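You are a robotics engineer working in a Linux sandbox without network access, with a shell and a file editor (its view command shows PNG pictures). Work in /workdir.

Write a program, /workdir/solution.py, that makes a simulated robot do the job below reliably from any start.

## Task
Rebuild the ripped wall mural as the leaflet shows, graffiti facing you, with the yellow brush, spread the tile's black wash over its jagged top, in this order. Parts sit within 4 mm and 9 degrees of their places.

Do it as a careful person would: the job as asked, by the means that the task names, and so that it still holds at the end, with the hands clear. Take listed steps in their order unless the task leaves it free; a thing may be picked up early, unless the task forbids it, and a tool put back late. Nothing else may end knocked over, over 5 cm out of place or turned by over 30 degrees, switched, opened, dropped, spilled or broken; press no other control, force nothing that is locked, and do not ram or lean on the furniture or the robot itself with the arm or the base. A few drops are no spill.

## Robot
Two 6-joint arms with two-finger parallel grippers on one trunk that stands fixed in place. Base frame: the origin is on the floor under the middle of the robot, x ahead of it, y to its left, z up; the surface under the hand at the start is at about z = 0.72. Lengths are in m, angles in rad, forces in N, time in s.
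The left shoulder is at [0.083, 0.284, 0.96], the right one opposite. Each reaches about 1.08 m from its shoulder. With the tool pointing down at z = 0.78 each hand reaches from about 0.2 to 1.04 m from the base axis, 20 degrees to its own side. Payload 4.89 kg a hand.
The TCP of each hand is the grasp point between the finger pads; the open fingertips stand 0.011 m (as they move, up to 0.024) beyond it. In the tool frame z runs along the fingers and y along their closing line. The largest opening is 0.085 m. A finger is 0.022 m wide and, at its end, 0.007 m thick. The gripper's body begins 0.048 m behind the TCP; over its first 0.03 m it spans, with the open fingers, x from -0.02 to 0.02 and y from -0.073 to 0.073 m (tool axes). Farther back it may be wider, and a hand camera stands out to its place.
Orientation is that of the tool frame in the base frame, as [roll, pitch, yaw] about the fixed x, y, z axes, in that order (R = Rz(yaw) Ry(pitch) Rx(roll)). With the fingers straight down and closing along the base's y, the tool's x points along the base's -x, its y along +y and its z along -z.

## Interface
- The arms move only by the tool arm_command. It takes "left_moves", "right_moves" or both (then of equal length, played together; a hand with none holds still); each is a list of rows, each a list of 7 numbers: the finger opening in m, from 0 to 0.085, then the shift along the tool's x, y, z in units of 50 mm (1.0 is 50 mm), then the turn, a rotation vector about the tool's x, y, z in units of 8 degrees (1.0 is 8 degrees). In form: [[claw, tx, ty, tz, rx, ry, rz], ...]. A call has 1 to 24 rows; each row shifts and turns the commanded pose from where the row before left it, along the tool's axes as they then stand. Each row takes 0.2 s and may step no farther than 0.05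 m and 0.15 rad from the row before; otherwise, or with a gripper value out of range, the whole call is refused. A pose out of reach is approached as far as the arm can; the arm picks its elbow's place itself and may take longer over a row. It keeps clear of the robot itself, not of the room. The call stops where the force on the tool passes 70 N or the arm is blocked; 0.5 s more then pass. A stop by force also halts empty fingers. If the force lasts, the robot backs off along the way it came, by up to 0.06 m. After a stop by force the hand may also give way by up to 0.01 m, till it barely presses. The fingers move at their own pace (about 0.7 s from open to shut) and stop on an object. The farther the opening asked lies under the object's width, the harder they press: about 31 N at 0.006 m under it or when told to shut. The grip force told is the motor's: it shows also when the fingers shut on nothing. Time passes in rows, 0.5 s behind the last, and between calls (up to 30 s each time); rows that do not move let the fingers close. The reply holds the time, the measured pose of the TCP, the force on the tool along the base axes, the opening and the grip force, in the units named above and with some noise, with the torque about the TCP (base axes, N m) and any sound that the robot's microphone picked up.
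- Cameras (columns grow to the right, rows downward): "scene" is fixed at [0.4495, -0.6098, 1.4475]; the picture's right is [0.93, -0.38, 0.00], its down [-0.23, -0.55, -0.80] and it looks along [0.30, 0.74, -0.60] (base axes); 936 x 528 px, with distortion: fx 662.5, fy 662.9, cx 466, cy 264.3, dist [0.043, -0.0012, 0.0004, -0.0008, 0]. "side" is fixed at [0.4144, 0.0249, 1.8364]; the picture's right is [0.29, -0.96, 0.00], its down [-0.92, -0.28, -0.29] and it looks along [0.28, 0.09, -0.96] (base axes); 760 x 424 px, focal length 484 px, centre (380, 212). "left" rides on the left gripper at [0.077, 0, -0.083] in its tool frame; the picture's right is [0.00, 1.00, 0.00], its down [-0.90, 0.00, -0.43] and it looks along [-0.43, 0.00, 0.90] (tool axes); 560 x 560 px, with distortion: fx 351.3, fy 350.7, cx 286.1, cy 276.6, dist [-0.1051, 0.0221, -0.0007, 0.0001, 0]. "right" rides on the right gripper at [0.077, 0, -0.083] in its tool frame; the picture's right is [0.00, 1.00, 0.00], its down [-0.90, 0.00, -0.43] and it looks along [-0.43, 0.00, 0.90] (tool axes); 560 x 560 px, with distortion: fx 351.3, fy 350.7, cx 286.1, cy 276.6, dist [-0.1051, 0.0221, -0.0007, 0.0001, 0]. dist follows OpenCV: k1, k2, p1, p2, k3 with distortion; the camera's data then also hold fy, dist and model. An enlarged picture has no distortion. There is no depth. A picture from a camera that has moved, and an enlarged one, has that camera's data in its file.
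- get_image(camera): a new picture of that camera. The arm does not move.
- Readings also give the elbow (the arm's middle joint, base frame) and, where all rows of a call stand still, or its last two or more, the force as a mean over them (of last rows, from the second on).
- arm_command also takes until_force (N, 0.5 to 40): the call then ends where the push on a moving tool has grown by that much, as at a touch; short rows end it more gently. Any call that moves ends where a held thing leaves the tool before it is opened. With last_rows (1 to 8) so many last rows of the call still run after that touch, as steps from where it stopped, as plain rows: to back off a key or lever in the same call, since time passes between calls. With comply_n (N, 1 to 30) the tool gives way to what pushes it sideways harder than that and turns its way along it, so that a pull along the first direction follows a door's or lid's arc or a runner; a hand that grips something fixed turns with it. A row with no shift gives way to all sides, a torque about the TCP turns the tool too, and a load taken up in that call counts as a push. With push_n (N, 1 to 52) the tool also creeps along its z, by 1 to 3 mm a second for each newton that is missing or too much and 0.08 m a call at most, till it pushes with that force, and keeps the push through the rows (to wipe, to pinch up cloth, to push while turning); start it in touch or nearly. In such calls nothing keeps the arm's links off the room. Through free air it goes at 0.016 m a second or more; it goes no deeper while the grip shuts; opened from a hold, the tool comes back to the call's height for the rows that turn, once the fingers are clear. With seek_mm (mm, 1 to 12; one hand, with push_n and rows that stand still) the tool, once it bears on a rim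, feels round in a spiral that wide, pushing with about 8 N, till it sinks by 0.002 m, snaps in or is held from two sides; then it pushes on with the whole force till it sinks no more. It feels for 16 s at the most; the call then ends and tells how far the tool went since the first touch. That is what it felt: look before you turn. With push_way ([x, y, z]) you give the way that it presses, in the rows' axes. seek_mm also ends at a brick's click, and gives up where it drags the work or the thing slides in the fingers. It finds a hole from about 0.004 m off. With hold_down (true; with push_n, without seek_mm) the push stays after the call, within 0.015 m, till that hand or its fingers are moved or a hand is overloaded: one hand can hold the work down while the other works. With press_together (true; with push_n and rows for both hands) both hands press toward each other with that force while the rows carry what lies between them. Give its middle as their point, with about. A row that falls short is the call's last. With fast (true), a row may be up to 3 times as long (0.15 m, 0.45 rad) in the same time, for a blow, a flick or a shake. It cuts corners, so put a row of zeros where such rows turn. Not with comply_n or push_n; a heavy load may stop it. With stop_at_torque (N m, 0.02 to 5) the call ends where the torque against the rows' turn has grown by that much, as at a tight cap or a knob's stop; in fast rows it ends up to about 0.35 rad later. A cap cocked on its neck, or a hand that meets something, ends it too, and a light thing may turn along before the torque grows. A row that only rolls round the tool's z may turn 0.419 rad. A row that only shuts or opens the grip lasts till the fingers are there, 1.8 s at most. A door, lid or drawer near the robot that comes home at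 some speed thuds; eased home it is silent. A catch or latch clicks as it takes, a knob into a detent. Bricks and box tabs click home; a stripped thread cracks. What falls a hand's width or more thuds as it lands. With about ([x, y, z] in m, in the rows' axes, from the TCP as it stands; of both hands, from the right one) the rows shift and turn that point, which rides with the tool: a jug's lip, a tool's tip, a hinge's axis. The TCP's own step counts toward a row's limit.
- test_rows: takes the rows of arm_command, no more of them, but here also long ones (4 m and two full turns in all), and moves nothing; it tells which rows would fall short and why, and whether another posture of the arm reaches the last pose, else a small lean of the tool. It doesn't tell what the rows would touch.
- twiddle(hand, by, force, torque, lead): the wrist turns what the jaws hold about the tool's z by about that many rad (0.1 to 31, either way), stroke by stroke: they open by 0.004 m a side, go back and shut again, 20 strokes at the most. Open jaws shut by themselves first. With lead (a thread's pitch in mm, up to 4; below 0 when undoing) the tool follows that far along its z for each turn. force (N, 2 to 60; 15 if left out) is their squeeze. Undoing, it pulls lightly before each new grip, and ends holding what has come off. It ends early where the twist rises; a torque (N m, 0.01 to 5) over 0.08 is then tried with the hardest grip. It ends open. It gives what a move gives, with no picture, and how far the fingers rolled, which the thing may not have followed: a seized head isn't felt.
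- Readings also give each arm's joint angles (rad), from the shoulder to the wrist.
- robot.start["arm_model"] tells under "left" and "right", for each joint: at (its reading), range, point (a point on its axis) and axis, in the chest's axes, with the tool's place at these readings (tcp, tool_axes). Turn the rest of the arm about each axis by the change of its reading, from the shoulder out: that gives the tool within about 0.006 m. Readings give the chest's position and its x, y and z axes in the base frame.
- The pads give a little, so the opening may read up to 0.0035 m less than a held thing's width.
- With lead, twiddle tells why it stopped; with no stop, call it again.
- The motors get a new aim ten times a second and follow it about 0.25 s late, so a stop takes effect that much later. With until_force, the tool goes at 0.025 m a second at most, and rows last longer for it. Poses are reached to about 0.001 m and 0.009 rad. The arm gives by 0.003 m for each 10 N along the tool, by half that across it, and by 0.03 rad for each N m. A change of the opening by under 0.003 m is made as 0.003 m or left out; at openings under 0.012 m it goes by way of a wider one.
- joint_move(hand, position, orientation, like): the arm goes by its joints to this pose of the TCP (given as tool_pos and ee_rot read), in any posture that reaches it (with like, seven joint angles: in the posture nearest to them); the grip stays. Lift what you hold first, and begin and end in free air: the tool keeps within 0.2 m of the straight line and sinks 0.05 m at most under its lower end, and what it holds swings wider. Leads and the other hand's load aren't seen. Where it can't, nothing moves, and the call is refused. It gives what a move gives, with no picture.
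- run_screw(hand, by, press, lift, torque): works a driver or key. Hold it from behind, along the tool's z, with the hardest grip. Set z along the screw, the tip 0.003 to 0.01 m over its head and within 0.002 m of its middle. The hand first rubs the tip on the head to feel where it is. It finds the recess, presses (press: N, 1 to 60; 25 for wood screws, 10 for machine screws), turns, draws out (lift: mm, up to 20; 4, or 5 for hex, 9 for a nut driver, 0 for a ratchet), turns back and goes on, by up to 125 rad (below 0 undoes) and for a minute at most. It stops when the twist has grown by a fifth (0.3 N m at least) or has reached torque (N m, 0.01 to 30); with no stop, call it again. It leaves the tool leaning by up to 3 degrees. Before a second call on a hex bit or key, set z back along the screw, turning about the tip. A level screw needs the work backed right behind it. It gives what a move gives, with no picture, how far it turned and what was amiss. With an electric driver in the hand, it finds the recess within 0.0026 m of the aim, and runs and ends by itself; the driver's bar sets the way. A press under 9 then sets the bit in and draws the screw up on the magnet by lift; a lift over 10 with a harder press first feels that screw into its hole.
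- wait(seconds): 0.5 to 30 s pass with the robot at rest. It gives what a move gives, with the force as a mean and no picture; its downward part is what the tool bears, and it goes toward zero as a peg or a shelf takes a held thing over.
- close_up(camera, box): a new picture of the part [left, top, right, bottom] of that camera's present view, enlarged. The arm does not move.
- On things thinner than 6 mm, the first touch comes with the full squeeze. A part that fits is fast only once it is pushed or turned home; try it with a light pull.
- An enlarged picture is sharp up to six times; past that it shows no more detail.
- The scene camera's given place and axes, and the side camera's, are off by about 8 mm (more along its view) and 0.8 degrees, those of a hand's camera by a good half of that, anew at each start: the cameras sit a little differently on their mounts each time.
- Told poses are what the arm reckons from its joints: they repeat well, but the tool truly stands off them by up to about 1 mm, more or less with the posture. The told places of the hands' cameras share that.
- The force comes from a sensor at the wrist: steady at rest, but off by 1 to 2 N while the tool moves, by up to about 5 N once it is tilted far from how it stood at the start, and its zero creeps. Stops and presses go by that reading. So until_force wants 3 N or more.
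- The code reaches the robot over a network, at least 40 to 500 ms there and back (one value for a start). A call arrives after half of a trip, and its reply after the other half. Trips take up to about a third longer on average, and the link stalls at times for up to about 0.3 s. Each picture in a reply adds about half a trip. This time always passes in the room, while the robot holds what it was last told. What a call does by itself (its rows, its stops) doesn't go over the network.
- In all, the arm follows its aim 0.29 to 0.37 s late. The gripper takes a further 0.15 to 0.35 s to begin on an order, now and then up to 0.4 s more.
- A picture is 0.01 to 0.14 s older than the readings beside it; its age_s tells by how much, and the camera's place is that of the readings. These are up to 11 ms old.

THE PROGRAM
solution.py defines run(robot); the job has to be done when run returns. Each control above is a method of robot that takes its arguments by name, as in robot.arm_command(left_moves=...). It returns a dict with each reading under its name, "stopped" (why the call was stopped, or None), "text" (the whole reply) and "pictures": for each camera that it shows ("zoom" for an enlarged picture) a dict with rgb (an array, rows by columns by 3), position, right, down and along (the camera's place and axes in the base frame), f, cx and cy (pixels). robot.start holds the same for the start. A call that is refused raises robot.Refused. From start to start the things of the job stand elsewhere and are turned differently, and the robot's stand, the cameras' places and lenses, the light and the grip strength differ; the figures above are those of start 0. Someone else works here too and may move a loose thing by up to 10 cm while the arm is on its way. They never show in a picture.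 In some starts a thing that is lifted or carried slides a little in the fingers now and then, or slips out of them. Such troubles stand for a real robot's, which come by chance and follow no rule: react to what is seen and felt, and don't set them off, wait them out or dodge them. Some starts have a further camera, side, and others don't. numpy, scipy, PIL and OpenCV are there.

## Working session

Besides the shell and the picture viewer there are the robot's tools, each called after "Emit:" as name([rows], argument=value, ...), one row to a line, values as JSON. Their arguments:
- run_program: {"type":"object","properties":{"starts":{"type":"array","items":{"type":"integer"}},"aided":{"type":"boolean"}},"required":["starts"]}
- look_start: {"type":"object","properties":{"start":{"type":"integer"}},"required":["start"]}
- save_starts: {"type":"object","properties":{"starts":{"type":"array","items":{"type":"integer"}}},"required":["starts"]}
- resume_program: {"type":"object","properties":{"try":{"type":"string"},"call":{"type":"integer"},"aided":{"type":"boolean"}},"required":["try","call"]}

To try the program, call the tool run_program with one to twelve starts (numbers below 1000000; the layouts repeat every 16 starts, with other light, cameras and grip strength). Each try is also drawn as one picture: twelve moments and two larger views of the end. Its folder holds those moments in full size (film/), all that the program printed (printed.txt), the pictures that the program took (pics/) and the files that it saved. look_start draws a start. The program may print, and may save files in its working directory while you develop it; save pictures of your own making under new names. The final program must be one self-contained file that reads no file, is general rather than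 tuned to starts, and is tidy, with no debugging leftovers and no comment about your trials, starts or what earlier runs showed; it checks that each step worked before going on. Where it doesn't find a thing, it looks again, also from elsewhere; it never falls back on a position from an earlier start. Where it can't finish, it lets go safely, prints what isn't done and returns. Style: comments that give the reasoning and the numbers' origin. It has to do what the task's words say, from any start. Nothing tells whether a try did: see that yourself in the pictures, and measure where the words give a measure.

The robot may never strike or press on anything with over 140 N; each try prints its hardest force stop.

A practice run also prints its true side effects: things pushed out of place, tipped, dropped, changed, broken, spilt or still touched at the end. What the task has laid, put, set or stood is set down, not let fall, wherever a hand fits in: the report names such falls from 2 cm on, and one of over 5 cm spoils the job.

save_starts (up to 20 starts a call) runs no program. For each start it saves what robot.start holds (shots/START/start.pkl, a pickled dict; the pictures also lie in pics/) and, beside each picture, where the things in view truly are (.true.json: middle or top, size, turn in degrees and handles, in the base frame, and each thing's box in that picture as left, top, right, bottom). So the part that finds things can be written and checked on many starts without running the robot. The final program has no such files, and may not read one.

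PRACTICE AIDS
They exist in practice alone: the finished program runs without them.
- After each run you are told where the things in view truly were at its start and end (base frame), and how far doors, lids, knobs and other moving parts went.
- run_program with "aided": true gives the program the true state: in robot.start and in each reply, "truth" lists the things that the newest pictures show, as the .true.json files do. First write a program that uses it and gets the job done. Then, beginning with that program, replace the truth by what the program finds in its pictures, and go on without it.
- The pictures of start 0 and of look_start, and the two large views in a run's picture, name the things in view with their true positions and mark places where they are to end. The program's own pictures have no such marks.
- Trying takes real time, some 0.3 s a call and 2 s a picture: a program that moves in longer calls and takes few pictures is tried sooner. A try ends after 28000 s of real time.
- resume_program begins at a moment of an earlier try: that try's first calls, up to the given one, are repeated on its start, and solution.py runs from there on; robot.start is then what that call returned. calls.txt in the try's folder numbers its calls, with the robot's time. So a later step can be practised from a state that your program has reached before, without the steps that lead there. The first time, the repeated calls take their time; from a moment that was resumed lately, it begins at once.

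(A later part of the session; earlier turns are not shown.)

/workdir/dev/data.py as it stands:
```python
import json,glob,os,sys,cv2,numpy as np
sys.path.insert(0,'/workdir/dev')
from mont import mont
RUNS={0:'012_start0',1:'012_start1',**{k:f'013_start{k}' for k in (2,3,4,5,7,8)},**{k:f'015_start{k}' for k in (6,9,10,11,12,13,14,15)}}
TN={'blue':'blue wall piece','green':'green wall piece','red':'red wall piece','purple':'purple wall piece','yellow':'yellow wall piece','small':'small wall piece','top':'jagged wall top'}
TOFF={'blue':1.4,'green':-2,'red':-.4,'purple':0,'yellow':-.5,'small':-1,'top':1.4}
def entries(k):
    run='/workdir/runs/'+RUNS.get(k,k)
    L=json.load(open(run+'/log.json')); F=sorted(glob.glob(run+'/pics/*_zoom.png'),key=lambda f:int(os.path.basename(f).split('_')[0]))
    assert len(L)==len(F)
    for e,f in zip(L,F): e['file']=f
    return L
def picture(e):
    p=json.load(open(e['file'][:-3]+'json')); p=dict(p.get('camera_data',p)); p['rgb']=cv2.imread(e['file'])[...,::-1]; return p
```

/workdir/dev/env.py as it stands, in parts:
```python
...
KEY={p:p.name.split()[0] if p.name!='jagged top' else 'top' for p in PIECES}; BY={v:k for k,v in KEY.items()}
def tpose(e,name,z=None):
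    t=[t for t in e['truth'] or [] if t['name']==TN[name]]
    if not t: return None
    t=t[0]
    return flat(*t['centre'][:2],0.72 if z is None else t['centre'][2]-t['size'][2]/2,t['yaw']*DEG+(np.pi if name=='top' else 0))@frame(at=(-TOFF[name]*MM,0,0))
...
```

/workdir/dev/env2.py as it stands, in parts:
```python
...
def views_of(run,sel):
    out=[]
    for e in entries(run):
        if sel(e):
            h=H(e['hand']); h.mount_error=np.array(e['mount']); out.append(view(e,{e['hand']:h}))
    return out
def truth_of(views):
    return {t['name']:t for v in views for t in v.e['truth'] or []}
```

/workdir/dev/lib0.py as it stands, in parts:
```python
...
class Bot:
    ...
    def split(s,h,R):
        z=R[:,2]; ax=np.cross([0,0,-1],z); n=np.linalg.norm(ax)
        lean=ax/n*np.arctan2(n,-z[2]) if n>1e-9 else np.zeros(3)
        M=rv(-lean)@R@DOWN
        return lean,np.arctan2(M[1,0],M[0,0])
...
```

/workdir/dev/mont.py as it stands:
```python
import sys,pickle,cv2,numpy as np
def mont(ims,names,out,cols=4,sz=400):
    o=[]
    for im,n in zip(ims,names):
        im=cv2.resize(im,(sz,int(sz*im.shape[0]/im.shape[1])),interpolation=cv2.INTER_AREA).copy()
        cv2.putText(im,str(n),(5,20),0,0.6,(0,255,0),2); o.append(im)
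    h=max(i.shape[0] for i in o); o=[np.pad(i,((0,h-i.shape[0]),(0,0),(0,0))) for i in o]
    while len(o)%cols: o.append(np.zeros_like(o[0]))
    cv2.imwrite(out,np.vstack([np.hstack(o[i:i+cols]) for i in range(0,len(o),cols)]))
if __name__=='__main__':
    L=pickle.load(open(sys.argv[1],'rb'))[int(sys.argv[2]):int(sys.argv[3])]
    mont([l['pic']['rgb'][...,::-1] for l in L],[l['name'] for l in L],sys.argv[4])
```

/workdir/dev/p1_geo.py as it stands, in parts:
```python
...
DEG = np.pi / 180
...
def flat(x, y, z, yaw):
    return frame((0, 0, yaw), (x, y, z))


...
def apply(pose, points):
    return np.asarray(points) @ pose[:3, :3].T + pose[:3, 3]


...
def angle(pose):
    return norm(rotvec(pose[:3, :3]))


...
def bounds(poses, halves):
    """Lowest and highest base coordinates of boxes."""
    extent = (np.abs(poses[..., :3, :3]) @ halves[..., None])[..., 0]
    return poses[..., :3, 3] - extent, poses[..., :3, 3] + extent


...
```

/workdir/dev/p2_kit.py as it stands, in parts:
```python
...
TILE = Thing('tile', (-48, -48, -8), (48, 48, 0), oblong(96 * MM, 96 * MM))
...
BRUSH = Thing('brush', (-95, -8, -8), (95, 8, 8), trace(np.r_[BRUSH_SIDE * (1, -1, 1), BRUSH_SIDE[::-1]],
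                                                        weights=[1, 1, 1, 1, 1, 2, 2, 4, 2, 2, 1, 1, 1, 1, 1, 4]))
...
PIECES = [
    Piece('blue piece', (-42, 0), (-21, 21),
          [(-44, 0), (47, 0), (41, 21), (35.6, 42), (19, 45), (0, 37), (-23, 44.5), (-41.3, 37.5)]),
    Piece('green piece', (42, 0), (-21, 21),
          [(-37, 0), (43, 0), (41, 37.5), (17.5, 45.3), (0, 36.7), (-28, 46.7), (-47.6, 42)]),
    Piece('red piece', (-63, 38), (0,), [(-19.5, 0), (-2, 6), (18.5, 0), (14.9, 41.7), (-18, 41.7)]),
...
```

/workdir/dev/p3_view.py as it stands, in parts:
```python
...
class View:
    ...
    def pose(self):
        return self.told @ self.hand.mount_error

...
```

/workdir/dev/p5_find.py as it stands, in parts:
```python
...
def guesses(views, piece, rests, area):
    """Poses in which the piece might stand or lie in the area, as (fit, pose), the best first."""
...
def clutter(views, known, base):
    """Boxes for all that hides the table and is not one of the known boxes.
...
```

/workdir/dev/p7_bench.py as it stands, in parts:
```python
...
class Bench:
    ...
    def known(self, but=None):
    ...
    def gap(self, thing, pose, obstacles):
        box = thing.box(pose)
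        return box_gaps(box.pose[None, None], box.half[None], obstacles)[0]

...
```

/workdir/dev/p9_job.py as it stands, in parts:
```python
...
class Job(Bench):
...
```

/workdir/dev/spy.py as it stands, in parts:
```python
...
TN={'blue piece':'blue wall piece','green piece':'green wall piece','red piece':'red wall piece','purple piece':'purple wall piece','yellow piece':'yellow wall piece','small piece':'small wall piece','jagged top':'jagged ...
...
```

```bash
cd /workdir && cat dev/p7_bench.py dev/p8_paint.py; cat dev/spy.py dev/ex_drop.py dev/env2.py
```

```text
# ---------------------------------------------------------------- the bench

# Beside the shoulders and over everything on the table; there an arm is out of the other's way.
PARKED = {'left': moved(DOWN, (0.42, 0.42, 1.08)), 'right': moved(DOWN, (0.42, -0.5, 1.08))}
ALIKE = 0.5  # a piece's own graffiti correlates with the leaflet's by over 0.6, anything else by under 0.35


class Bench:
    """What is known of the table, and the looking that keeps it up to date."""

    def __init__(self, robot):
        self.hands = [Hand(robot, side) for side in ('left', 'right')]
        self.base = None  # the plate's pose
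        self.home = None  # the pose of the brush on its rest
        self.where = {}  # poses of the things found
        self.built = []
        self.unsure = set()  # pieces known by their outline alone
        self.lost = {}  # things that may have fallen over or been moved, with the places to look for them
        self.front = 0.4  # the table's near edge
        self.clutter = [span_box(np.eye(4), (self.front, 2), (-2, 2), (TABLE, TABLE + 0.25))]  # till it is seen
        self.fixtures = []  # the clutter as first seen with all things accounted for
        self.surveys = 0

    def lose(self, thing, *poses):
        self.where.pop(thing, None)
        self.lost[thing] = [np.r_[pose[:2, 3], TABLE + 0.03] for pose in poses]

    def known(self, but=None):
        boxes = [thing.box(pose) for thing, pose in self.where.items() if thing is not but]
        if self.base is not None:
            boxes.append(Box(moved(self.base, -UP * PLATE_SIZE[2] / 2), PLATE_SIZE / 2))
            boxes += [span_box(self.base, (x - 2 * MM, x + 2 * MM), (-2 * MM, 2 * MM), (0, z)) for x, _, z in RODS]
        if self.home is not None:
            boxes += [span_box(self.home, *np.array(spans) * MM) for spans in REST]
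        return boxes

    def obstacles(self, but=None):
        return self.known(but) + self.clutter

    def gap(self, thing, pose, obstacles):
        box = thing.box(pose)
        return box_gaps(box.pose[None, None], box.half[None], obstacles)[0]

    # -- getting about

    def park(self, hand):
        parked = PARKED[hand.side]
        if norm(hand.pose[:3, 3] - parked[:3, 3]) > 0.01 and not hand.travel(parked, self.obstacles()):
            raise Trouble(f'the {hand.side} hand has no clear way back')

    def go(self, hand, goal, but=None):
        """One arm works at a time."""
        self.park(next(other for other in self.hands if other is not hand))
        if not hand.travel(goal, self.obstacles(but)):
            raise Trouble(f'the {hand.side} hand has no clear way')

    def view(self, eyes, target, size, hands=None, yaw=None):
        """A close-up of the target from the first of the eyes that a camera gets to, or None.
        The hand that is out already is asked first."""
        obstacles = self.obstacles()
        hands = hands or sorted(self.hands, key=lambda hand: -hand.pose[0, 3])
        for eye, hand in product(eyes, hands):
            spread = min(0.35 * size, 0.3 * norm(np.subtract(eye, target)))
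            poses = hand.viewpoints(np.array(eye), target + spread * np.r_[np.eye(3)[:2], -np.eye(3)[:2]], obstacles)
            if yaw is not None:
                poses = sorted(poses, key=lambda pose: abs(wrap(heading(pose @ DOWN) - yaw)))
            for pose in poses[:3]:
                if hand.route(hand.aim, pose, obstacles, hand.opening) is not None:
                    self.go(hand, pose)
                    return hand.look(target, size)
        return None

    def view_face(self, piece, pose, slopes):
        """A close-up of the graffiti from 0.27 m, looking down by one of the slopes (degrees)."""
        out, side = -pose[:3, 1], np.cross(UP, pose[:3, 1])
        if out[2] < -0.5:
            return None
        target = apply(pose, piece.middle) + out * THICK / 2
        eyes = [target + 0.27 * (out * np.cos(slope * DEG) + UP * np.sin(slope * DEG)) + side * shift
                for shift in (0, 0.1, -0.1) for slope in slopes]
        return self.view(eyes, target, piece.size[0] + 0.06)

    def views_round(self, target, size, height):
        """Close-ups from above and from four sides."""
        ring = np.array([(0, 0, 1), (-0.3, -0.3, 1), (0.2, -0.3, 1), (0.2, 0.3, 1), (-0.3, 0.3, 1)]) * height
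        return [view for eye in target + ring
                if (view := self.view(eye - np.outer((0, 0.05, 0.1), (1, 0, 0)), target, size))]

    # -- the plate

    def find_plate(self):
        for hand, y in zip(self.hands * 2, (0.15, -0.15, 0.35, 0.05)):
            view = self.view([(0.62, y, 1.2)], np.array([0.82, y, TABLE]), 0.9, [hand])
            if view is None:
                continue
            area = (0.55, 1.05), (y - 0.32, y + 0.32)
            for score, spot in rectangles([view], area, PLATE_SIZE[:2], TABLE + PLATE_SIZE[2], 4 * MM)[:1]:
                if score > 0.6:  # the plate scores about 0.8, chance edges under 0.5
                    pose = settle([view], oblong(*PLATE_SIZE[:2]), spot)[0]
                    # The graffiti is to face the robot.
                    self.base = pose if pose[0, 1] > 0 else pose @ frame((0, 0, np.pi))
                    self.clutter = unseen_clutter(self.base, self.front)
                    if self.calibrate():
                        return
        raise Trouble('the plate with the rods was not found')

    def calibrate(self):
        """Each camera looks at the plate's screws from far and near, turned different ways. That tells the
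        errors of its mount apart from each other and from the plate's place."""
        views = []
        for hand, end in zip(self.hands, (-1, 1)):
            for eye, target, size, yaw in (((0, -0.13, 0.34), 0, 0.3, 0), ((0.04, -0.04, 0.36), 0, 0.3, -90),
                                           ((0.12, -0.06, 0.25), 0.103, 0.13, 90), ((0.16, -0.02, 0.22), 0.103, 0.13, -135),
                                           ((0.13, -0.1, 0.22), 0.103, 0.13, 0)):
                eyes = apply(self.base, np.multiply(eye, (end, 1, 1)) + np.outer((0, 0.04), (0, -1, 1)))
                views.append(self.view(eyes, apply(self.base, (end * target, 0, 0)), size, [hand], -end * yaw * DEG))
        for reach in (18 * MM, 3 * MM):
            sightings = [(view, *screw) for view in views if view for screw in screws_in(view, self.base, reach)]
            if min(sum(view.hand is hand for view, _, _ in sightings) for hand in self.hands) < 6:
                return False
            self.base, misfit = adjust(self.base, sightings, self.hands)
        return misfit < 0.9 * MM  # three times what a screw is placed to

    # -- the loose things

    def survey(self):
        """Look the table over from ten places, each time from slightly different ones, and find every loose thing."""
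        self.clutter = self.clutter + unseen_clutter(self.base, self.front)[:1]
        nudge = 0.04 * np.array([np.sin(2 * self.surveys), np.sin(4 * self.surveys), 0])
        self.surveys += 1
        views = []
        for i, left in enumerate((-0.42, -0.21, 0, 0.21, 0.42)):
            for ahead in (-0.11, 0.13)[::(-1) ** i]:
                target = self.base[:3, 3] + (ahead, left, 0) + nudge
                eye = self.base[:3, 3] + (0.75 * ahead - 0.11, min(0.85 * left, 0.3), 0.41) + nudge
                views.append(self.view(eye - np.outer((0, 0.06, 0.12), (1, 0, 0)), target, 0.44,
                                       self.hands[::1 if left > -0.1 else -1]))
        views = [view for view in views if view]
        area = self.base[0, 3] + np.array([-0.3, 0.34]), self.base[1, 3] + np.array([-0.55, 0.58])
        for thing, pose in list(self.where.items()):
            if thing not in self.built:
                self.where[thing] = None if thing in self.unsure else find_again(views, thing, pose)
                if self.where[thing] is None:
                    self.lose(thing, pose)
        if TILE not in self.where and (pose := tile_in(views, area)) is not None:
            self.where[TILE] = pose
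        if BRUSH not in self.where and (pose := brush_in(views, area)) is not None:
            self.measure_brush(pose)
        self.identify(views, area)
        self.clutter, self.front = clutter(views, self.known(), self.base)
        if not self.fixtures and len(self.where) == len(PIECES) + 2:
            self.fixtures = self.clutter

    def measure_brush(self, pose):
        """Two looks from either side agree only at its true height, which tells whether it lies on its rest."""
        target, side = pose[:3, 3], np.cross(UP, pose[:3, 0])
        pair = [self.view(target + y * side + UP * 0.3 + np.outer((0, 0.05, 0.1), (-1, 0, 0)), target, 0.24)
                for y in (-0.08, 0.08)]
        pose, fit = max((settle_brush([view for view in pair if view], flat(*pose[:2, 3], z, heading(pose)))
                         for z in ON_REST - np.array([0, 8, 16]) * MM), key=lambda f: f[1])
        if fit > 0.6:
            self.where[BRUSH] = pose
            # Whoever moves the brush may move its rest along.
            if pose[2, 3] > ON_REST - 4 * MM and (self.home is None or norm(pose[:3, 3] - self.home[:3, 3]) < 0.11):
                self.home = pose

    def brush_at_home(self):
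        return BRUSH in self.where and self.home is not None and norm((self.where[BRUSH] - self.home)[:3, 3]) < 7 * MM

    def identify(self, views, area):
        """Outlines tell where a piece might be; its graffiti tells which piece it is and which way it faces."""
        missing = [piece for piece in PIECES if piece not in self.where]
        hunches = [(fit, piece, pose) for piece in missing
                   for fit, pose in guesses(views, piece, piece.rests[:None if piece in self.lost else 1], area)]
        hunches.sort(key=lambda hunch: -hunch[0])
        likely = [piece.box(pose) for fit, piece, pose in hunches if fit > 0.6]
        self.clutter = clutter(views, self.known() + likely, self.base)[0] + unseen_clutter(self.base, self.front)[:1]

        def still_open(hunches):
            return ((fit, piece, pose) for fit, piece, pose in hunches
                    if piece not in self.where and self.gap(piece, pose, self.known()) > -4 * MM)

        closer, unseen = [], []
        for _, piece, pose in still_open(hunches):
            if best_likeness(views, piece, pose) > ALIKE:
                self.where[piece] = pose
        for fit, piece, pose in still_open(hunches):
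            if fit > 0.55 and best_likeness(closer, piece, pose) <= ALIKE:
                view = self.view_face(piece, pose, (60, 70))  # steeply, over its neighbours
                closer += [view] if view else []
                unseen += [] if view else [(fit, piece, pose)]
            if best_likeness(closer, piece, pose) > ALIKE:
                self.where[piece] = pose
        # A face that no camera gets to see is looked at once the piece has been set down anew.
        self.unsure = set(missing) - set(self.where)
        for piece in missing:
            for place in self.lost.get(piece, ()):
                if piece not in self.where:
                    self.search(piece, place)
        for fit, piece, pose in still_open(unseen + hunches):
            if fit > 0.65 and self.gap(piece, pose, self.fixtures) > -4 * MM:
                self.where[piece] = pose

    def search(self, piece, place):
        """Look from all round for a fallen piece, which may lean on something or lie on the plate: first widely,
        then closely at what fits best."""
        for size, height, reach, needed in ((0.34, 0.36, 0.14, 0.55), (0.2, 0.28, 0.02, 0.62)):
            fit, pose = leaning_guess(self.views_round(place, size, height), piece, place, reach,
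                                      self.known() + self.fixtures)
            if fit < needed:
                return
            place = apply(pose, piece.middle)
        self.where[piece] = pose

    def height_on_rods(self, piece):
        """How far over its seat the piece's graffiti shows; None if it is not on its rods."""
        seat = self.base @ piece.seat
        view = self.view_face(piece, seat, (35, 45, 55))
        if view is None:
            raise Trouble('no camera gets to see the wall')
        match, height = max((likeness(view, piece, seat @ frame(at=(x, 0, z))) or 0, z)
                            for x in np.arange(-3, 3.1, 1.5) * MM for z in np.arange(-4, 40) * MM)
        return height if match > ALIKE else None


# ---------------------------------------------------------------- the wash

class Painter:
    """Brushes the wash onto the jagged top, with the brush upright and the hand leaning towards the robot."""

    TOP = PIECES[-1]
    TIP = BRUSH.high * (1, 0, 0)
    LANES = np.array([0, -10, 10]) * MM  # the tuft is 16 mm wide, the wall 34 mm
    # From the high end to the low, as uphill strokes drag twice as hard. One row each: at 5 mm a second
    # the push keeps up with the bumps.
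    STROKE = np.arange(-54, 57) * MM
    PUSH = 3.0  # newtons: the least that the wrist tells reliably

    def __init__(self, bench):
        self.bench = bench
        self.hand = self.held = None  # the brush's pose in that hand's tool frame
        self.dry = None
        self.strokes = 0
        self.done = False

    @property
    def seat(self):
        return self.bench.base @ self.TOP.seat

    @property
    def tip(self):
        return apply(self.hand.pose @ self.held, self.TIP)

    def plumb(self, point):
        """The brush's pose with its tip on the point. The pads close along the wall. So they bear the strokes'
        drag flat on, and the brush could turn between them only across the wall, where little pulls."""
        return flat(*point, heading(self.bench.base) - np.pi / 2) @ frame((0, np.pi / 2, 0)) @ frame(at=-self.TIP)

    def bring_tip(self, point):
        self.bench.go(self.hand, self.plumb(point) @ inv(self.held))

    def touch(self, point):
        """Lower the tip onto a point. Returns whether something is there, and the upward force read in free air."""
        self.hand.slide(point + UP * SAG - self.tip, 5 * MM, until_force=6)
        zero = self.hand.force[2]
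        touched = not self.hand.slide(-UP * 2 * SAG, MM, until_force=self.PUSH)
        if not self.hand.holds():
            raise Trouble('the brush slipped out')
        return touched, zero

    def brightness(self):
        """Of a grid of places on the top, against the wall's front, which cancels the camera's exposure."""
        self.bring_tip(apply(self.seat, (0, -0.035, self.TOP.high[2] + 0.07)))
        view = self.hand.look(apply(self.seat, self.TOP.middle), 0.17)
        xs, ys = np.arange(-54, 57, 3) * MM, np.arange(-14, 15, 2) * MM
        top = view.sample(apply(self.seat, grid(xs, ys, self.TOP.level_at(xs))))
        return top[..., 0] - np.nanmedian(view.sample(apply(self.seat, self.TOP.cells)[None])[..., 0])

    def note_tip(self, tip):
        """Take it that the brush has slid and turned between the pads till its tip is here."""
        tip = apply(inv(self.hand.pose), tip) * (1, 0, 1)
        axis = tip - (0, 0, finger_reach(HANDLE_WIDTH) - 11 * MM)
        turn = frame(np.cross(self.held[:3, 0], axis / norm(axis)))[:3, :3] @ self.held[:3, :3]
        self.held[:] = frame(turn, tip - turn @ self.TIP)  # in place: it is also set down by this pose

    def dip(self):
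        """Load the brush. It creeps in the fingers as it works; the camera's bearing of its tip and the
        height of the touch tell how far."""
        hand, tile = self.hand, self.bench.where[TILE]
        self.bring_tip(tile[:3, 3] + (-0.03, 0, 0.1))
        tile = find_again([hand.look(tile[:3, 3], 0.17)], TILE, tile, near=True)
        if tile is None:
            raise Trouble('the tile is not where it was seen')
        self.bench.where[TILE] = tile
        view = hand.look(self.tip, 0.08)
        end = bristles_end(view, hand.pose, self.tip)
        way = UP if end is None else end - view.eye
        if end is not None:
            self.note_tip(end)
        if not self.touch(tile[:3, 3])[0]:
            raise Trouble('the brush did not touch the wash')
        self.note_tip(self.tip + way * (tile[2, 3] - self.tip[2]) / way[2])
        hand.rise(0.06)

    def stroke(self, y):
        """Draw the brush along a lane; give that up if its tip sinks under the top, and so has run off its edge."""
        hand, xs = self.hand, self.STROKE
        path = apply(self.seat, np.c_[xs, y + 0 * xs, self.TOP.level_at(xs)])
        self.bring_tip(path[0] + UP * 0.03)
        on_top, zero = self.touch(path[0])
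        push = max(1.0, self.PUSH + zero)  # the push goes by the reading, which is not zero in free air
        for first in range(0, len(path) - 1, 22):
            if on_top:
                part = path[first:first + 23]
                hand.aim = frame(hand.aim[:3, :3], hand.pose[:3, 3])
                hand.play([moved(hand.aim, point - part[0]) for point in part[1:]],
                          push_n=float(push), push_way=(-hand.aim[2, :3]).tolist())
                on_top = not hand.reply['stopped'] and self.tip[2] > part[-1, 2] - 8 * MM
        if on_top:
            self.touch(path[-1] + (path[-1] - path[-2]))  # going downhill the tuft trails, and leaves the end bare
        hand.rise(0.035)
        if not hand.holds():
            raise Trouble('the brush slipped out')
        return on_top

    def wash(self, hand, held):
        """Dip and brush, every lane twice and then on till the top shows dark all over."""
        self.hand, self.held, taken = hand, held, held.copy()
        if self.dry is None:
            self.dry = self.brightness()
        while not self.done:
            self.dip()
            # Beyond this the hand would come too near the table when the brush is laid back.
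            if angle(inv(taken) @ held) > 10 * DEG or abs((inv(taken) @ held)[0, 3]) > 0.02:
                raise Trouble('the brush has shifted in the fingers')
            self.stroke(self.LANES[self.strokes % 3])
            self.strokes += 1
            if self.strokes % 3 == 0:
                # The wash halves the plaster's brightness, which is 0.7 as a logarithm; cracks hardly change.
                covered = np.mean(self.dry - self.brightness() > 0.3)
                self.done = self.strokes >= 6 and covered > (0.95 if self.strokes < 12 else 0.85)
                if self.strokes >= 12 and not self.done:
                    raise Trouble('the wash does not cover the top')


# ======== development spy
import json, time, traceback
TN={'blue piece':'blue wall piece','green piece':'green wall piece','red piece':'red wall piece','purple piece':'purple wall piece','yellow piece':'yellow wall piece','small piece':'small wall piece','jagged top':'jagged wall top','tile':'wash tile','brush':'yellow brush'}
TOFF={'blue piece':1.4,'green piece':-2,'red piece':-.4,'purple piece':0,'yellow piece':-.5,'small piece':-1,'jagged top':1.4}
class Spy:
    def __init__(s,r): s.r=r; s.start=r.start; s.Refused=r.Refused; s.n=0; s.truth={}; s.log=[]; s.calls=[]; s.stack=[]; s.take(r.start); s.t=0
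    def take(s,rep):
        for t in rep.get('truth') or []: s.truth[t['name']]=t
    def __getattr__(s,k):
        def f(**kw):
            rep=getattr(s.r,k)(**kw); s.n+=1; s.take(rep); s.t=rep.get('t',s.t)
            s.calls.append(dict(n=s.n,k=k,tag=' '.join(s.stack),kw=kw,rep={a:(np.array(b).tolist() if not isinstance(b,(str,type(None),dict)) else b) for a,b in rep.items() if a not in ('pictures','truth','arm_model')}))
            if k=='close_up':
                h=[h for h in JOB.hands if h.side==kw['camera']][0]
                s.log.append(dict(n=s.n,tag=' '.join(s.stack[-3:]),hand=kw['camera'],truth=rep.get('truth'),tool=h.pose.tolist(),width=h.width,mount=h.mount_error.tolist(),base=None if JOB.base is None else JOB.base.tolist()))
            if rep.get('stopped') and 'as was asked' not in rep['stopped']: print('   STOP',s.n,s.stack,rep['stopped'][:110])
            if 'heard' in rep.get('text',''): print('   ',s.n,s.stack,[l for l in rep['text'].split('\n') if 'heard' in l])
            return rep
        return f
def terr(thing,pose):
    t=SPY.truth.get(TN[thing.name])
    if t is None or pose is None: return None
    if t['tilt']>5: return 'tilt %d/%d d %s'%(t['tilt'],np.arccos(np.clip(pose[2,2],-1,1))/DEG,((t['centre']-apply(pose,thing.middle))*1000).round())
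    T=flat(*t['centre'],t['yaw']*DEG+(np.pi if thing.name=='jagged top' else 0))
    if thing.name in TOFF: T=T@frame(at=(-TOFF[thing.name]*MM,0,-t['size'][2]/2))
    d=inv(T)@pose
    return '[%.1f %.1f %.1f|%.1f]'%(*d[:3,3]*1000,heading(d)/DEG)
def watch(cls,name,after=None):
    f=getattr(cls,name)
    def g(self,*a,**k):
        SPY.stack.append(name+''.join(':'+x.name.split()[0] for x in a[:1] if isinstance(x,Thing))); n0=SPY.n; c0=time.process_time()
        try: r=f(self,*a,**k)
        finally: SPY.stack.pop()
        if after: after(self,a,r,SPY.n-n0,time.process_time()-c0)
        return r
    setattr(cls,name,g)
def P(*a): print('%d|%.0fs'%(SPY.n,SPY.t),*a)
watch(Bench,'find_plate'); watch(Bench,'view_face'); watch(Bench,'identify'); watch(Job,'build'); watch(Job,'paint'); watch(Job,'press',lambda s,a,r,n,c:P('PRESS',a[0].name,a[1]))
watch(Job,'shove',lambda s,a,r,n,c:P('SHOVE',a[0].name,n)); watch(Bench,'search',lambda s,a,r,n,c:P('SEARCH',a[0].name,a[1][:2].round(3),n,'cpu %.0f'%c,terr(a[0],s.where.get(a[0])))); watch(Job,'set_down'); watch(Painter,'stroke',lambda s,a,r,n,c:r or P('STROKE FAILED',a[0])); watch(Job,'retreat')
watch(Bench,'calibrate',lambda s,a,r,n,c:P('cal',r,s.base[:2,3].round(4),round(heading(s.base)/DEG,2),[(h.mount_error[:3,3]*1000).round(1).tolist() for h in s.hands],n,'cpu %.0f'%c))
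watch(Bench,'survey',lambda s,a,r,n,c:P('survey',n,'cpu %.0f'%c,len(s.clutter),' '.join(t.name.split()[0]+('?' if t in s.unsure else '')+str(terr(t,s.where.get(t))) for t in PIECES+[TILE,BRUSH] if t not in s.built)))
watch(Bench,'measure_brush',lambda s,a,r,n,c:P('brush',terr(BRUSH,s.where.get(BRUSH))) if 'paint' in SPY.stack else None)
LINE=[]
watch(Job,'plan',lambda s,a,r,n,c:r and (LINE.clear(),LINE.append('%s %s c%.1f lean%.0f%s'%(r[0].name.split()[0],r[1].hand.side[0],r[1].cost,np.arcsin(np.clip((s.where[r[0]]@r[1].tool)[2,0],-1,1))/DEG,'' if r[2] is None else ' FERRY %s w%.0f'%(r[2][:2,3].round(2),r[1].width*1000))),P(*LINE) if r[2] is not None else None))
watch(Job,'close_in',lambda s,a,r,n,c:LINE.append('hover %s n%d'%(terr(a[0],r),n)))
watch(Job,'mount',lambda s,a,r,n,c:LINE.append('mount n%d'%n))
watch(Bench,'height_on_rods',lambda s,a,r,n,c:(P(*LINE,'| h',None if r is None else round(r*1000),terr(a[0],s.base@a[0].seat)),LINE.clear()))
watch(Painter,'dip',lambda s,a,r,n,c:print('tip',(apply(s.held,s.TIP)*1000).round(1)[::2],end=' '))
watch(Painter,'brightness',lambda s,a,r,n,c:P('cover',None if s.dry is None else np.mean(s.dry-r>0.3).round(3)))
_lg=leaning_guess
def leaning_guess(views,piece,centre,reach,obstacles):
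    r=_lg(views,piece,centre,reach,obstacles); print('  lg',len(views),'%.2f'%r[0],terr(piece,r[1])); return r
_vr=Bench.views_round
def vr(self,target,size,height):
    SPY.stack.append('%s:%s:%.3f:%.3f'%('wide' if size>0.3 else 'near',SPY.stack[-1].split(':')[1],*target[:2]))
    try: return _vr(self,target,size,height)
    finally: SPY.stack.pop()
Bench.views_round=vr
_init=Job.__init__
def init(self,robot):
    global JOB; JOB=self; _init(self,robot)
Job.__init__=init
_run=run
def run(robot):
    global SPY; SPY=Spy(robot)
    try: _run(SPY); P('end')
    finally: json.dump(SPY.log,open('log.json','w')); json.dump(SPY.calls,open('calls.json','w'),default=str)


# ==== experiment: let pieces go near the plate
rng=np.random.default_rng(int(time.time()*1000)%2**31); DROPS=Counter(); PER=1
_mount=Job.mount
def mount(self,hand,piece,held):
    if DROPS[piece]>=PER: return _mount(self,hand,piece,held)
    DROPS[piece]+=1
    goal=moved(self.base@piece.seat,UP*over_rods(piece))@inv(held)
    a=rng.uniform(-np.pi*0.7,np.pi*0.7); d=rng.uniform(0.02,0.11)
    at=moved(goal,(-d*np.cos(a),d*np.sin(a),0))
    if not (hand.reaches(at[None])[0] and hand.clearance(at[None],self.obstacles(),THICK,hand.load)[0]>0): at=moved(goal,(-d,0,0))
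    self.go(hand,at); hand.opening=hand.width+0.02
    hand.slide((goal-at)[:3,3]*0.5,0.01); hand.load=None
    SPY.robot_truth=SPY.get_image(camera='scene'); t=SPY.truth[TN[piece.name]]
    P('DROP',piece.name,(apply(inv(self.base),(hand.pose@held)[:3,3])*1000).round(),'->',(apply(inv(self.base),t['centre'])*1000).round(),t['yaw'],t['tilt'],t['foot_top_z'])
    raise Trouble('dropped')
Job.mount=mount
def work(self):
    self.find_plate()
    for piece in PIECES: self.persist(lambda: self.build(piece), lambda: piece in self.built)
Job.work=work
from env import *
def views_of(run,sel):
    out=[]
    for e in entries(run):
        if sel(e):
            h=H(e['hand']); h.mount_error=np.array(e['mount']); out.append(view(e,{e['hand']:h}))
    return out
def truth_of(views):
    return {t['name']:t for v in views for t in v.e['truth'] or []}
```

```bash
cd /workdir && cat dev/env.py; cat runs/025_start10/printed.txt | cut -c1-220 | head -60; cat dev/t_lean.py; cat dev/show.py
```

```text
import sys,time,pickle,warnings; sys.path.insert(0,'/workdir/dev')
from data import *
for _f in sorted(glob.glob('/workdir/dev/p[0-9]_*.py')): exec(compile(open(_f).read(),_f,'exec'))
class H:
    def __init__(s,side): s.side=side; s.mount_error=np.eye(4)
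def hands_of(k):
    hs={s:H(s) for s in ('left','right')}
    if os.path.exists(f'/workdir/dev/cal/{k}.pkl'):
        c=pickle.load(open(f'/workdir/dev/cal/{k}.pkl','rb'))
        for s in hs: hs[s].mount_error=c[s]
        return hs,c['base']
    return hs,None
def view(e,hs):
    h=hs[e['hand']]; h.pose=np.array(e['tool']); h.width=e['width']; v=View(picture(e),h); v.e=e; return v
def true_base(E):
    t=[t for e in E for t in e['truth'] or [] if t['name']=='wash tile'][0]['centre']
    return flat(round((t[0]+.17)/.01)*.01,round((t[1]+.27)/.01)*.01,0.74,-np.pi/2)
KEY={p:p.name.split()[0] if p.name!='jagged top' else 'top' for p in PIECES}; BY={v:k for k,v in KEY.items()}
def tpose(e,name,z=None):
    t=[t for t in e['truth'] or [] if t['name']==TN[name]]
    if not t: return None
    t=t[0]
    return flat(*t['centre'][:2],0.72 if z is None else t['centre'][2]-t['size'][2]/2,t['yaw']*DEG+(np.pi if name=='top' else 0))@frame(at=(-TOFF[name]*MM,0,0))
def diff(a,b):
    d=inv(b)@a; return np.r_[d[:3,3]*1000,rotvec(d[:3,:3])/DEG].round(1)
28|65s cal True [0.7692 0.0706] -89.98 [[1.0, 1.3, 1.6], [-3.0, 0.2, 15.1]] 25 cpu 1
66|139s survey 38 cpu 19 191 blue[0.7 1.0 0.0|-0.3] green[-0.2 -1.0 0.0|0.2] red[-0.3 0.1 0.0|-0.3] purple[-1.2 0.3 0.0|0.1] yellow[-0.5 -0.4 0.0|-0.1] small[-0.5 1.3 0.0|-0.1] jagged[0.0 -0.8 0.0|0.5] tile[-1.5 -0.7 4.0
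80|166s DROP blue piece [-31.  -2. 132.] -> [-26. -96.   3.] -87.0 179 [0.719, 0.767]
the blue piece is not in the fingers any more; looking again
108|215s survey 26 cpu 12 166 bluetilt 179/179 d [ 1. -1.  1.] green[-0.2 -1.0 0.0|0.2] red[-0.2 0.3 0.0|-0.1] purple[-1.0 0.0 0.0|0.9] yellow[-0.3 -0.3 0.0|-0.1] small[-0.3 1.1 0.0|-0.3] jagged[0.0 -0.8 0.0|0.5] tile[-1
108|215s blue l c1.7 lean-41 FERRY [0.57 0.13] w34
127|254s blue r c0.4 lean-55 FERRY [ 0.72 -0.25] w34
the blue piece is not where it was seen; looking again
155|297s survey 23 cpu 1 175 bluetilt 105/105 d [ 0. -2. -0.] green[-0.1 -1.0 0.0|0.0] red[-0.3 0.1 0.0|0.2] purple[-1.0 -0.2 0.0|0.4] yellow[-0.6 -0.1 0.0|-0.0] small[-0.4 1.2 0.0|-0.2] jagged[-0.1 -0.6 0.0|0.4] tile[-1
155|297s blue r c1.8 lean-45 FERRY [ 0.72 -0.25] w34
202|393s blue l c1.6 lean40 hover [1.4 -0.5 0.0|0.1] n8 mount n7 | h 1 [0.8 0.2 0.0|0.0]
    215 ['build:green'] ['heard: thud']
216|415s DROP green piece [ 11.  13. 148.] -> [-31. 159.  -3.] -74.0 90 [0.72, 0.754]
the green piece is not in the fingers any more; looking again
  lg 5 0.63 tilt 90/54 d [266.  78. -24.]
  lg 5 0.52 tilt 90/93 d [256.  86. -29.]
264|502s SEARCH green piece [0.782 0.032] 21 cpu 18 None
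  lg 5 0.44 tilt 90/87 d [197.  -8. -52.]
274|522s SEARCH green piece [0.715 0.246] 10 cpu 13 None
274|522s survey 56 cpu 41 167 green?None red[-0.3 -0.2 0.0|-0.4] purple[-1.0 0.4 0.0|0.6] yellow[-0.3 -0.6 0.0|-0.1] small[-0.6 1.1 0.0|-0.1] jagged[0.4 -0.7 0.0|0.5] tile[-1.2 -0.6 4.0|90.2] brush[-0.1 -0.9 0.0|-0.1]
276|538s green l c1.8 lean20 hover [-0.4 -0.9 0.0|0.3] n6 | h None tilt 90/0 d [159.  71. -26.]
the green piece was not found; looking again
  lg 5 0.61 tilt 90/54 d [266.  93. -25.]
  lg 5 0.53 tilt 90/123 d [267.  93. -17.]
339|669s SEARCH green piece [0.782 0.032] 26 cpu 18 None
  lg 5 0.44 tilt 90/106 d [194. -63. -58.]
350|690s SEARCH green piece [0.715 0.246] 11 cpu 14 None
350|690s survey 73 cpu 43 193 green?None red[-0.2 0.3 0.0|-0.2] purple[-0.9 0.2 0.0|0.2] yellow[-0.6 0.1 0.0|-0.2] small[-0.5 1.2 0.0|-0.3] jagged[-0.3 -0.8 0.0|0.4] tile[-1.0 -0.4 4.0|90.2] brush[-0.2 -0.5 0.0|-0.3]
353|709s | h None tilt 90/0 d [159.  71. -26.]
the green piece was not found; looking again
  lg 5 0.62 tilt 90/54 d [266.  79. -24.]
  lg 5 0.51 tilt 90/92 d [256.  85. -29.]
400|797s SEARCH green piece [0.782 0.032] 21 cpu 18 None
  lg 5 0.44 tilt 90/85 d [197. -21. -54.]
410|817s SEARCH green piece [0.715 0.246] 10 cpu 12 None
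410|817s survey 56 cpu 41 175 green?None red[-0.6 -0.0 0.0|0.1] purple[-1.0 -0.1 0.0|0.6] yellow[-0.7 -0.2 0.0|-0.0] small[-0.5 1.3 0.0|-0.1] jagged[-0.1 -0.7 0.0|0.5] tile[-1.5 -0.7 4.0|90.2] brush[-0.5 -0.9 0.0|-0.1]
412|832s | h None tilt 90/0 d [159.  71. -26.]
the green piece was not found; looking again
  lg 5 0.62 tilt 90/54 d [265. 101. -23.]
  lg 5 0.52 tilt 90/93 d [256.  89. -29.]
457|917s SEARCH green piece [0.782 0.032] 20 cpu 17 None
  lg 5 0.44 tilt 90/87 d [196.  -8. -51.]
467|937s SEARCH green piece [0.715 0.246] 10 cpu 12 None
467|937s survey 54 cpu 40 174 green?None red[-0.1 0.0 0.0|-0.1] purple[-1.2 0.4 0.0|0.4] yellow[-0.3 -0.6 0.0|-0.1] small[-0.6 1.1 0.0|-0.4] jagged[-0.0 -0.7 0.0|0.5] tile[-1.0 -0.6 4.0|90.1] brush[0.1 -0.9 0.0|-0.1]
469|952s | h None tilt 90/0 d [159.  71. -26.]
the green piece was not found; looking again
  lg 5 0.62 tilt 90/55 d [265.  97. -24.]
  lg 5 0.51 tilt 90/95 d [256.  99. -28.]
516|1040s SEARCH green piece [0.782 0.032] 20 cpu 19 None
  lg 5 0.43 tilt 90/99 d [194. -46. -56.]
526|1060s SEARCH green piece [0.715 0.246] 10 cpu 13 None
526|1060s survey 56 cpu 43 189 green?None red[-0.2 0.2 0.0|-0.2] purple[-0.9 -0.1 0.0|0.6] yellow[-0.5 -0.3 0.0|-0.1] small[-0.2 1.4 0.0|-0.1] jagged[0.3 -0.5 0.0|0.4] tile[-1.2 -0.4 4.0|90.3] brush[-0.2 -0.5 0.0|-0.3]
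528|1076s | h None tilt 90/0 d [159.  71. -26.]
the green piece was not found; looking again
  lg 5 0.63 tilt 90/54 d [265.  77. -24.]
  lg 5 0.55 tilt 90/78 d [273.  97. -31.]
574|1164s SEARCH green piece [0.782 0.032] 20 cpu 19 None
  lg 5 0.44 tilt 90/85 d [197. -21. -54.]
584|1184s SEARCH green piece [0.715 0.246] 10 cpu 13 None
584|1184s survey 55 cpu 43 182 green?None red[-0.4 -0.1 0.0|-0.1] purple[-1.0 -0.1 0.0|0.7] yellow[-0.5 -0.3 0.0|-0.0] small[-0.5 1.2 0.0|-0.1] jagged[0.2 -0.6 0.0|0.5] tile[-1.4 -0.6 4.0|90.3] brush[-0.4 -0.8 0.0|-0.2]
from env2 import *
from itertools import groupby
class R: Refused=KeyError
def cases(run):
    E=entries(run); k=int(run.split('start')[1]); r=R(); r.start=pickle.load(open(f'shots/{k%16}/start.pkl','rb')); j=Job(r)
    first=[]
    for e in E:
        if e['tag']=='survey' and len(first)<10: first.append(e['n'])
    V=views_of(run,lambda e:e['n'] in first); T=truth_of(V); j.base=np.array(V[0].e['base']); e=dict(truth=list(T.values()))
    for p in PIECES: j.where[p]=tpose(e,KEY[p])
    j.where[TILE]=flat(*T['wash tile']['centre'][:2],0.728,T['wash tile']['yaw']*DEG)
    j.home=j.where[BRUSH]=flat(*T['yellow brush']['centre'],T['yellow brush']['yaw']*DEG)
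    j.clutter,j.front=clutter(V,j.known(),j.base)
    for h in j.hands: h.aim=h.pose=PARKED[h.side]
    seen=set()
    for tag,g in groupby(E,lambda e:e['tag'].split()[-1]):
        g=list(g)
        for e in g: T.update({t['name']:t for t in e['truth'] or []})
        if tag.startswith(('wide','near')):
            ns=[e['n'] for e in g]; name=tag.split(':')[1]; name='top' if name=='jagged' else name; p=BY[name]; t=T[TN[name]]
            key=(tag[:4],name,tuple(t['centre']))
            if key in seen: continue
            seen.add(key)
            for q in PIECES:
                j.where[q]=j.base@q.seat if PIECES.index(q)<PIECES.index(p) else tpose(dict(truth=list(T.values())),KEY[q])
            j.built=PIECES[:PIECES.index(p)]; j.where.pop(p)
            yield j,p,t,tag,views_of(run,lambda e:e['n'] in ns)
def err(p,t,x): return '%s tilt %+.0f'%(((apply(x,p.middle)-t['centre'])*1000).round().astype(int),np.arccos(np.clip(x[2,2],-1,1))/DEG-t['tilt'])
if __name__=='__main__':
  for run in sys.argv[1:]:
    for j,p,t,tag,V in cases(run):
        wide=tag.startswith('wide'); c=np.array([float(x) for x in tag.split(':')[2:]]) if wide else np.array(t['centre'])
        t0=time.process_time(); F=leaning_guesses(V,p,c,0.14 if wide else 0.03,j.obstacles())
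        good=[i for i,(f,x) in enumerate(F) if norm(apply(x,p.middle)-t['centre'])<0.008]; bad=[i for i in range(len(F)) if norm(apply(F[i][1],p.middle)-t['centre'])>0.02]
        print(run,V[0].e['n'],tag[:4],KEY[p],len(V),(apply(inv(j.base),t['centre'])*1000).round().astype(int),'tilt',t['tilt'],'| good',(good[0],round(F[good[0]][0],2),err(p,t,F[good[0]][1])) if good else None,'| bad',(bad[0],round(F[bad[0]][0],2),err(p,t,F[bad[0]][1])) if bad else None,'%.0fs'%(time.process_time()-t0),flush=True)
import sys,json,cv2,glob,os
sys.path.insert(0,'dev')
from mont import mont
run=sys.argv[1]; pat=sys.argv[2].split(',') if len(sys.argv)>2 else ['']
cols=int(sys.argv[3]) if len(sys.argv)>3 else 4; sz=int(sys.argv[4]) if len(sys.argv)>4 else 380
L=json.load(open(run+'/log.json')); F=sorted(glob.glob(run+'/pics/*_zoom.png'))
ims=[];names=[]
for e,f in zip(L,F):
    if any(p in e['tag'] for p in pat):
        ims.append(cv2.imread(f)); names.append(f"{os.path.basename(f)[:3]} {e['hand'][0]} {e['tag']}")
mont(ims[:24],names[:24],'pics/m.png',cols,sz); print(len(ims),len(L),len(F))
```

```bash
cd /workdir && cat > dev/t_s10.py <<'E'
from env2 import *
class R: Refused=KeyError
run='runs/025_start10'; E=entries(run); r=R(); r.start=pickle.load(open('shots/10/start.pkl','rb')); j=Job(r)
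S=[e['n'] for e in E if e['tag'].split()[-1]=='survey']
print(S[:50])
V=views_of(run,lambda e:e['n'] in S[:10]); T=truth_of(V); j.base=np.array(V[0].e['base']); e=dict(truth=list(T.values()))
for p in PIECES: j.where[p]=tpose(e,KEY[p])
j.where[TILE]=flat(*T['wash tile']['centre'][:2],0.728,T['wash tile']['yaw']*DEG)
j.home=j.where[BRUSH]=flat(*T['yellow brush']['centre'],T['yellow brush']['yaw']*DEG)
j.fixtures,j.front=clutter(V,j.known(),j.base)
p=BY['green']; j.where[PIECES[0]]=j.base@PIECES[0].seat; j.built=[PIECES[0]]; j.where.pop(p)
V=views_of(run,lambda e:e['n'] in S[30:40]); t=truth_of(V)[TN['green']]; print(t)
area = j.base[0, 3] + np.array([-0.3, 0.34]), j.base[1, 3] + np.array([-0.55, 0.58])
G=guesses(V,p,p.rests,area)
for f,x in G[:14]: print('%.2f'%f,(apply(x,p.middle)).round(3),x[2,:3].round(1),'gap known %.0f fix %.0f'%(j.gap(p,x,j.known())*1000,j.gap(p,x,j.fixtures)*1000))
for b in j.fixtures:
    lo,hi=bounds(b.pose,b.half)
    if 0.04<b.pose[1,3]<0.16: print(lo.round(3),hi.round(3),round(angle(b.pose)/DEG))
ims=[]
from mont import mont
F=sorted(glob.glob(run+'/pics/*_zoom.png'))
for e,f in zip(json.load(open(run+'/log.json')),F):
    if e['n'] in S[30:40]: ims.append(cv2.imread(f))
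mont(ims,[str(i) for i in range(10)],'pics/m.png',4,400)
E
python3 dev/t_s10.py
```

```text
Traceback (most recent call last):
  File "/workdir/dev/t_s10.py", line 3, in <module>
    run='runs/025_start10'; E=entries(run); r=R(); r.start=pickle.load(open('shots/10/start.pkl','rb')); j=Job(r)
                              ~~~~~~~^^^^^
  File "/workdir/dev/data.py", line 9, in entries
    L=json.load(open(run+'/log.json')); F=sorted(glob.glob(run+'/pics/*_zoom.png'),key=lambda f:int(os.path.basename(f).split('_')[0]))
                ~~~~^^^^^^^^^^^^^^^^^
FileNotFoundError: [Errno 2] No such file or directory: '/workdir/runs/runs/025_start10/log.json'
```

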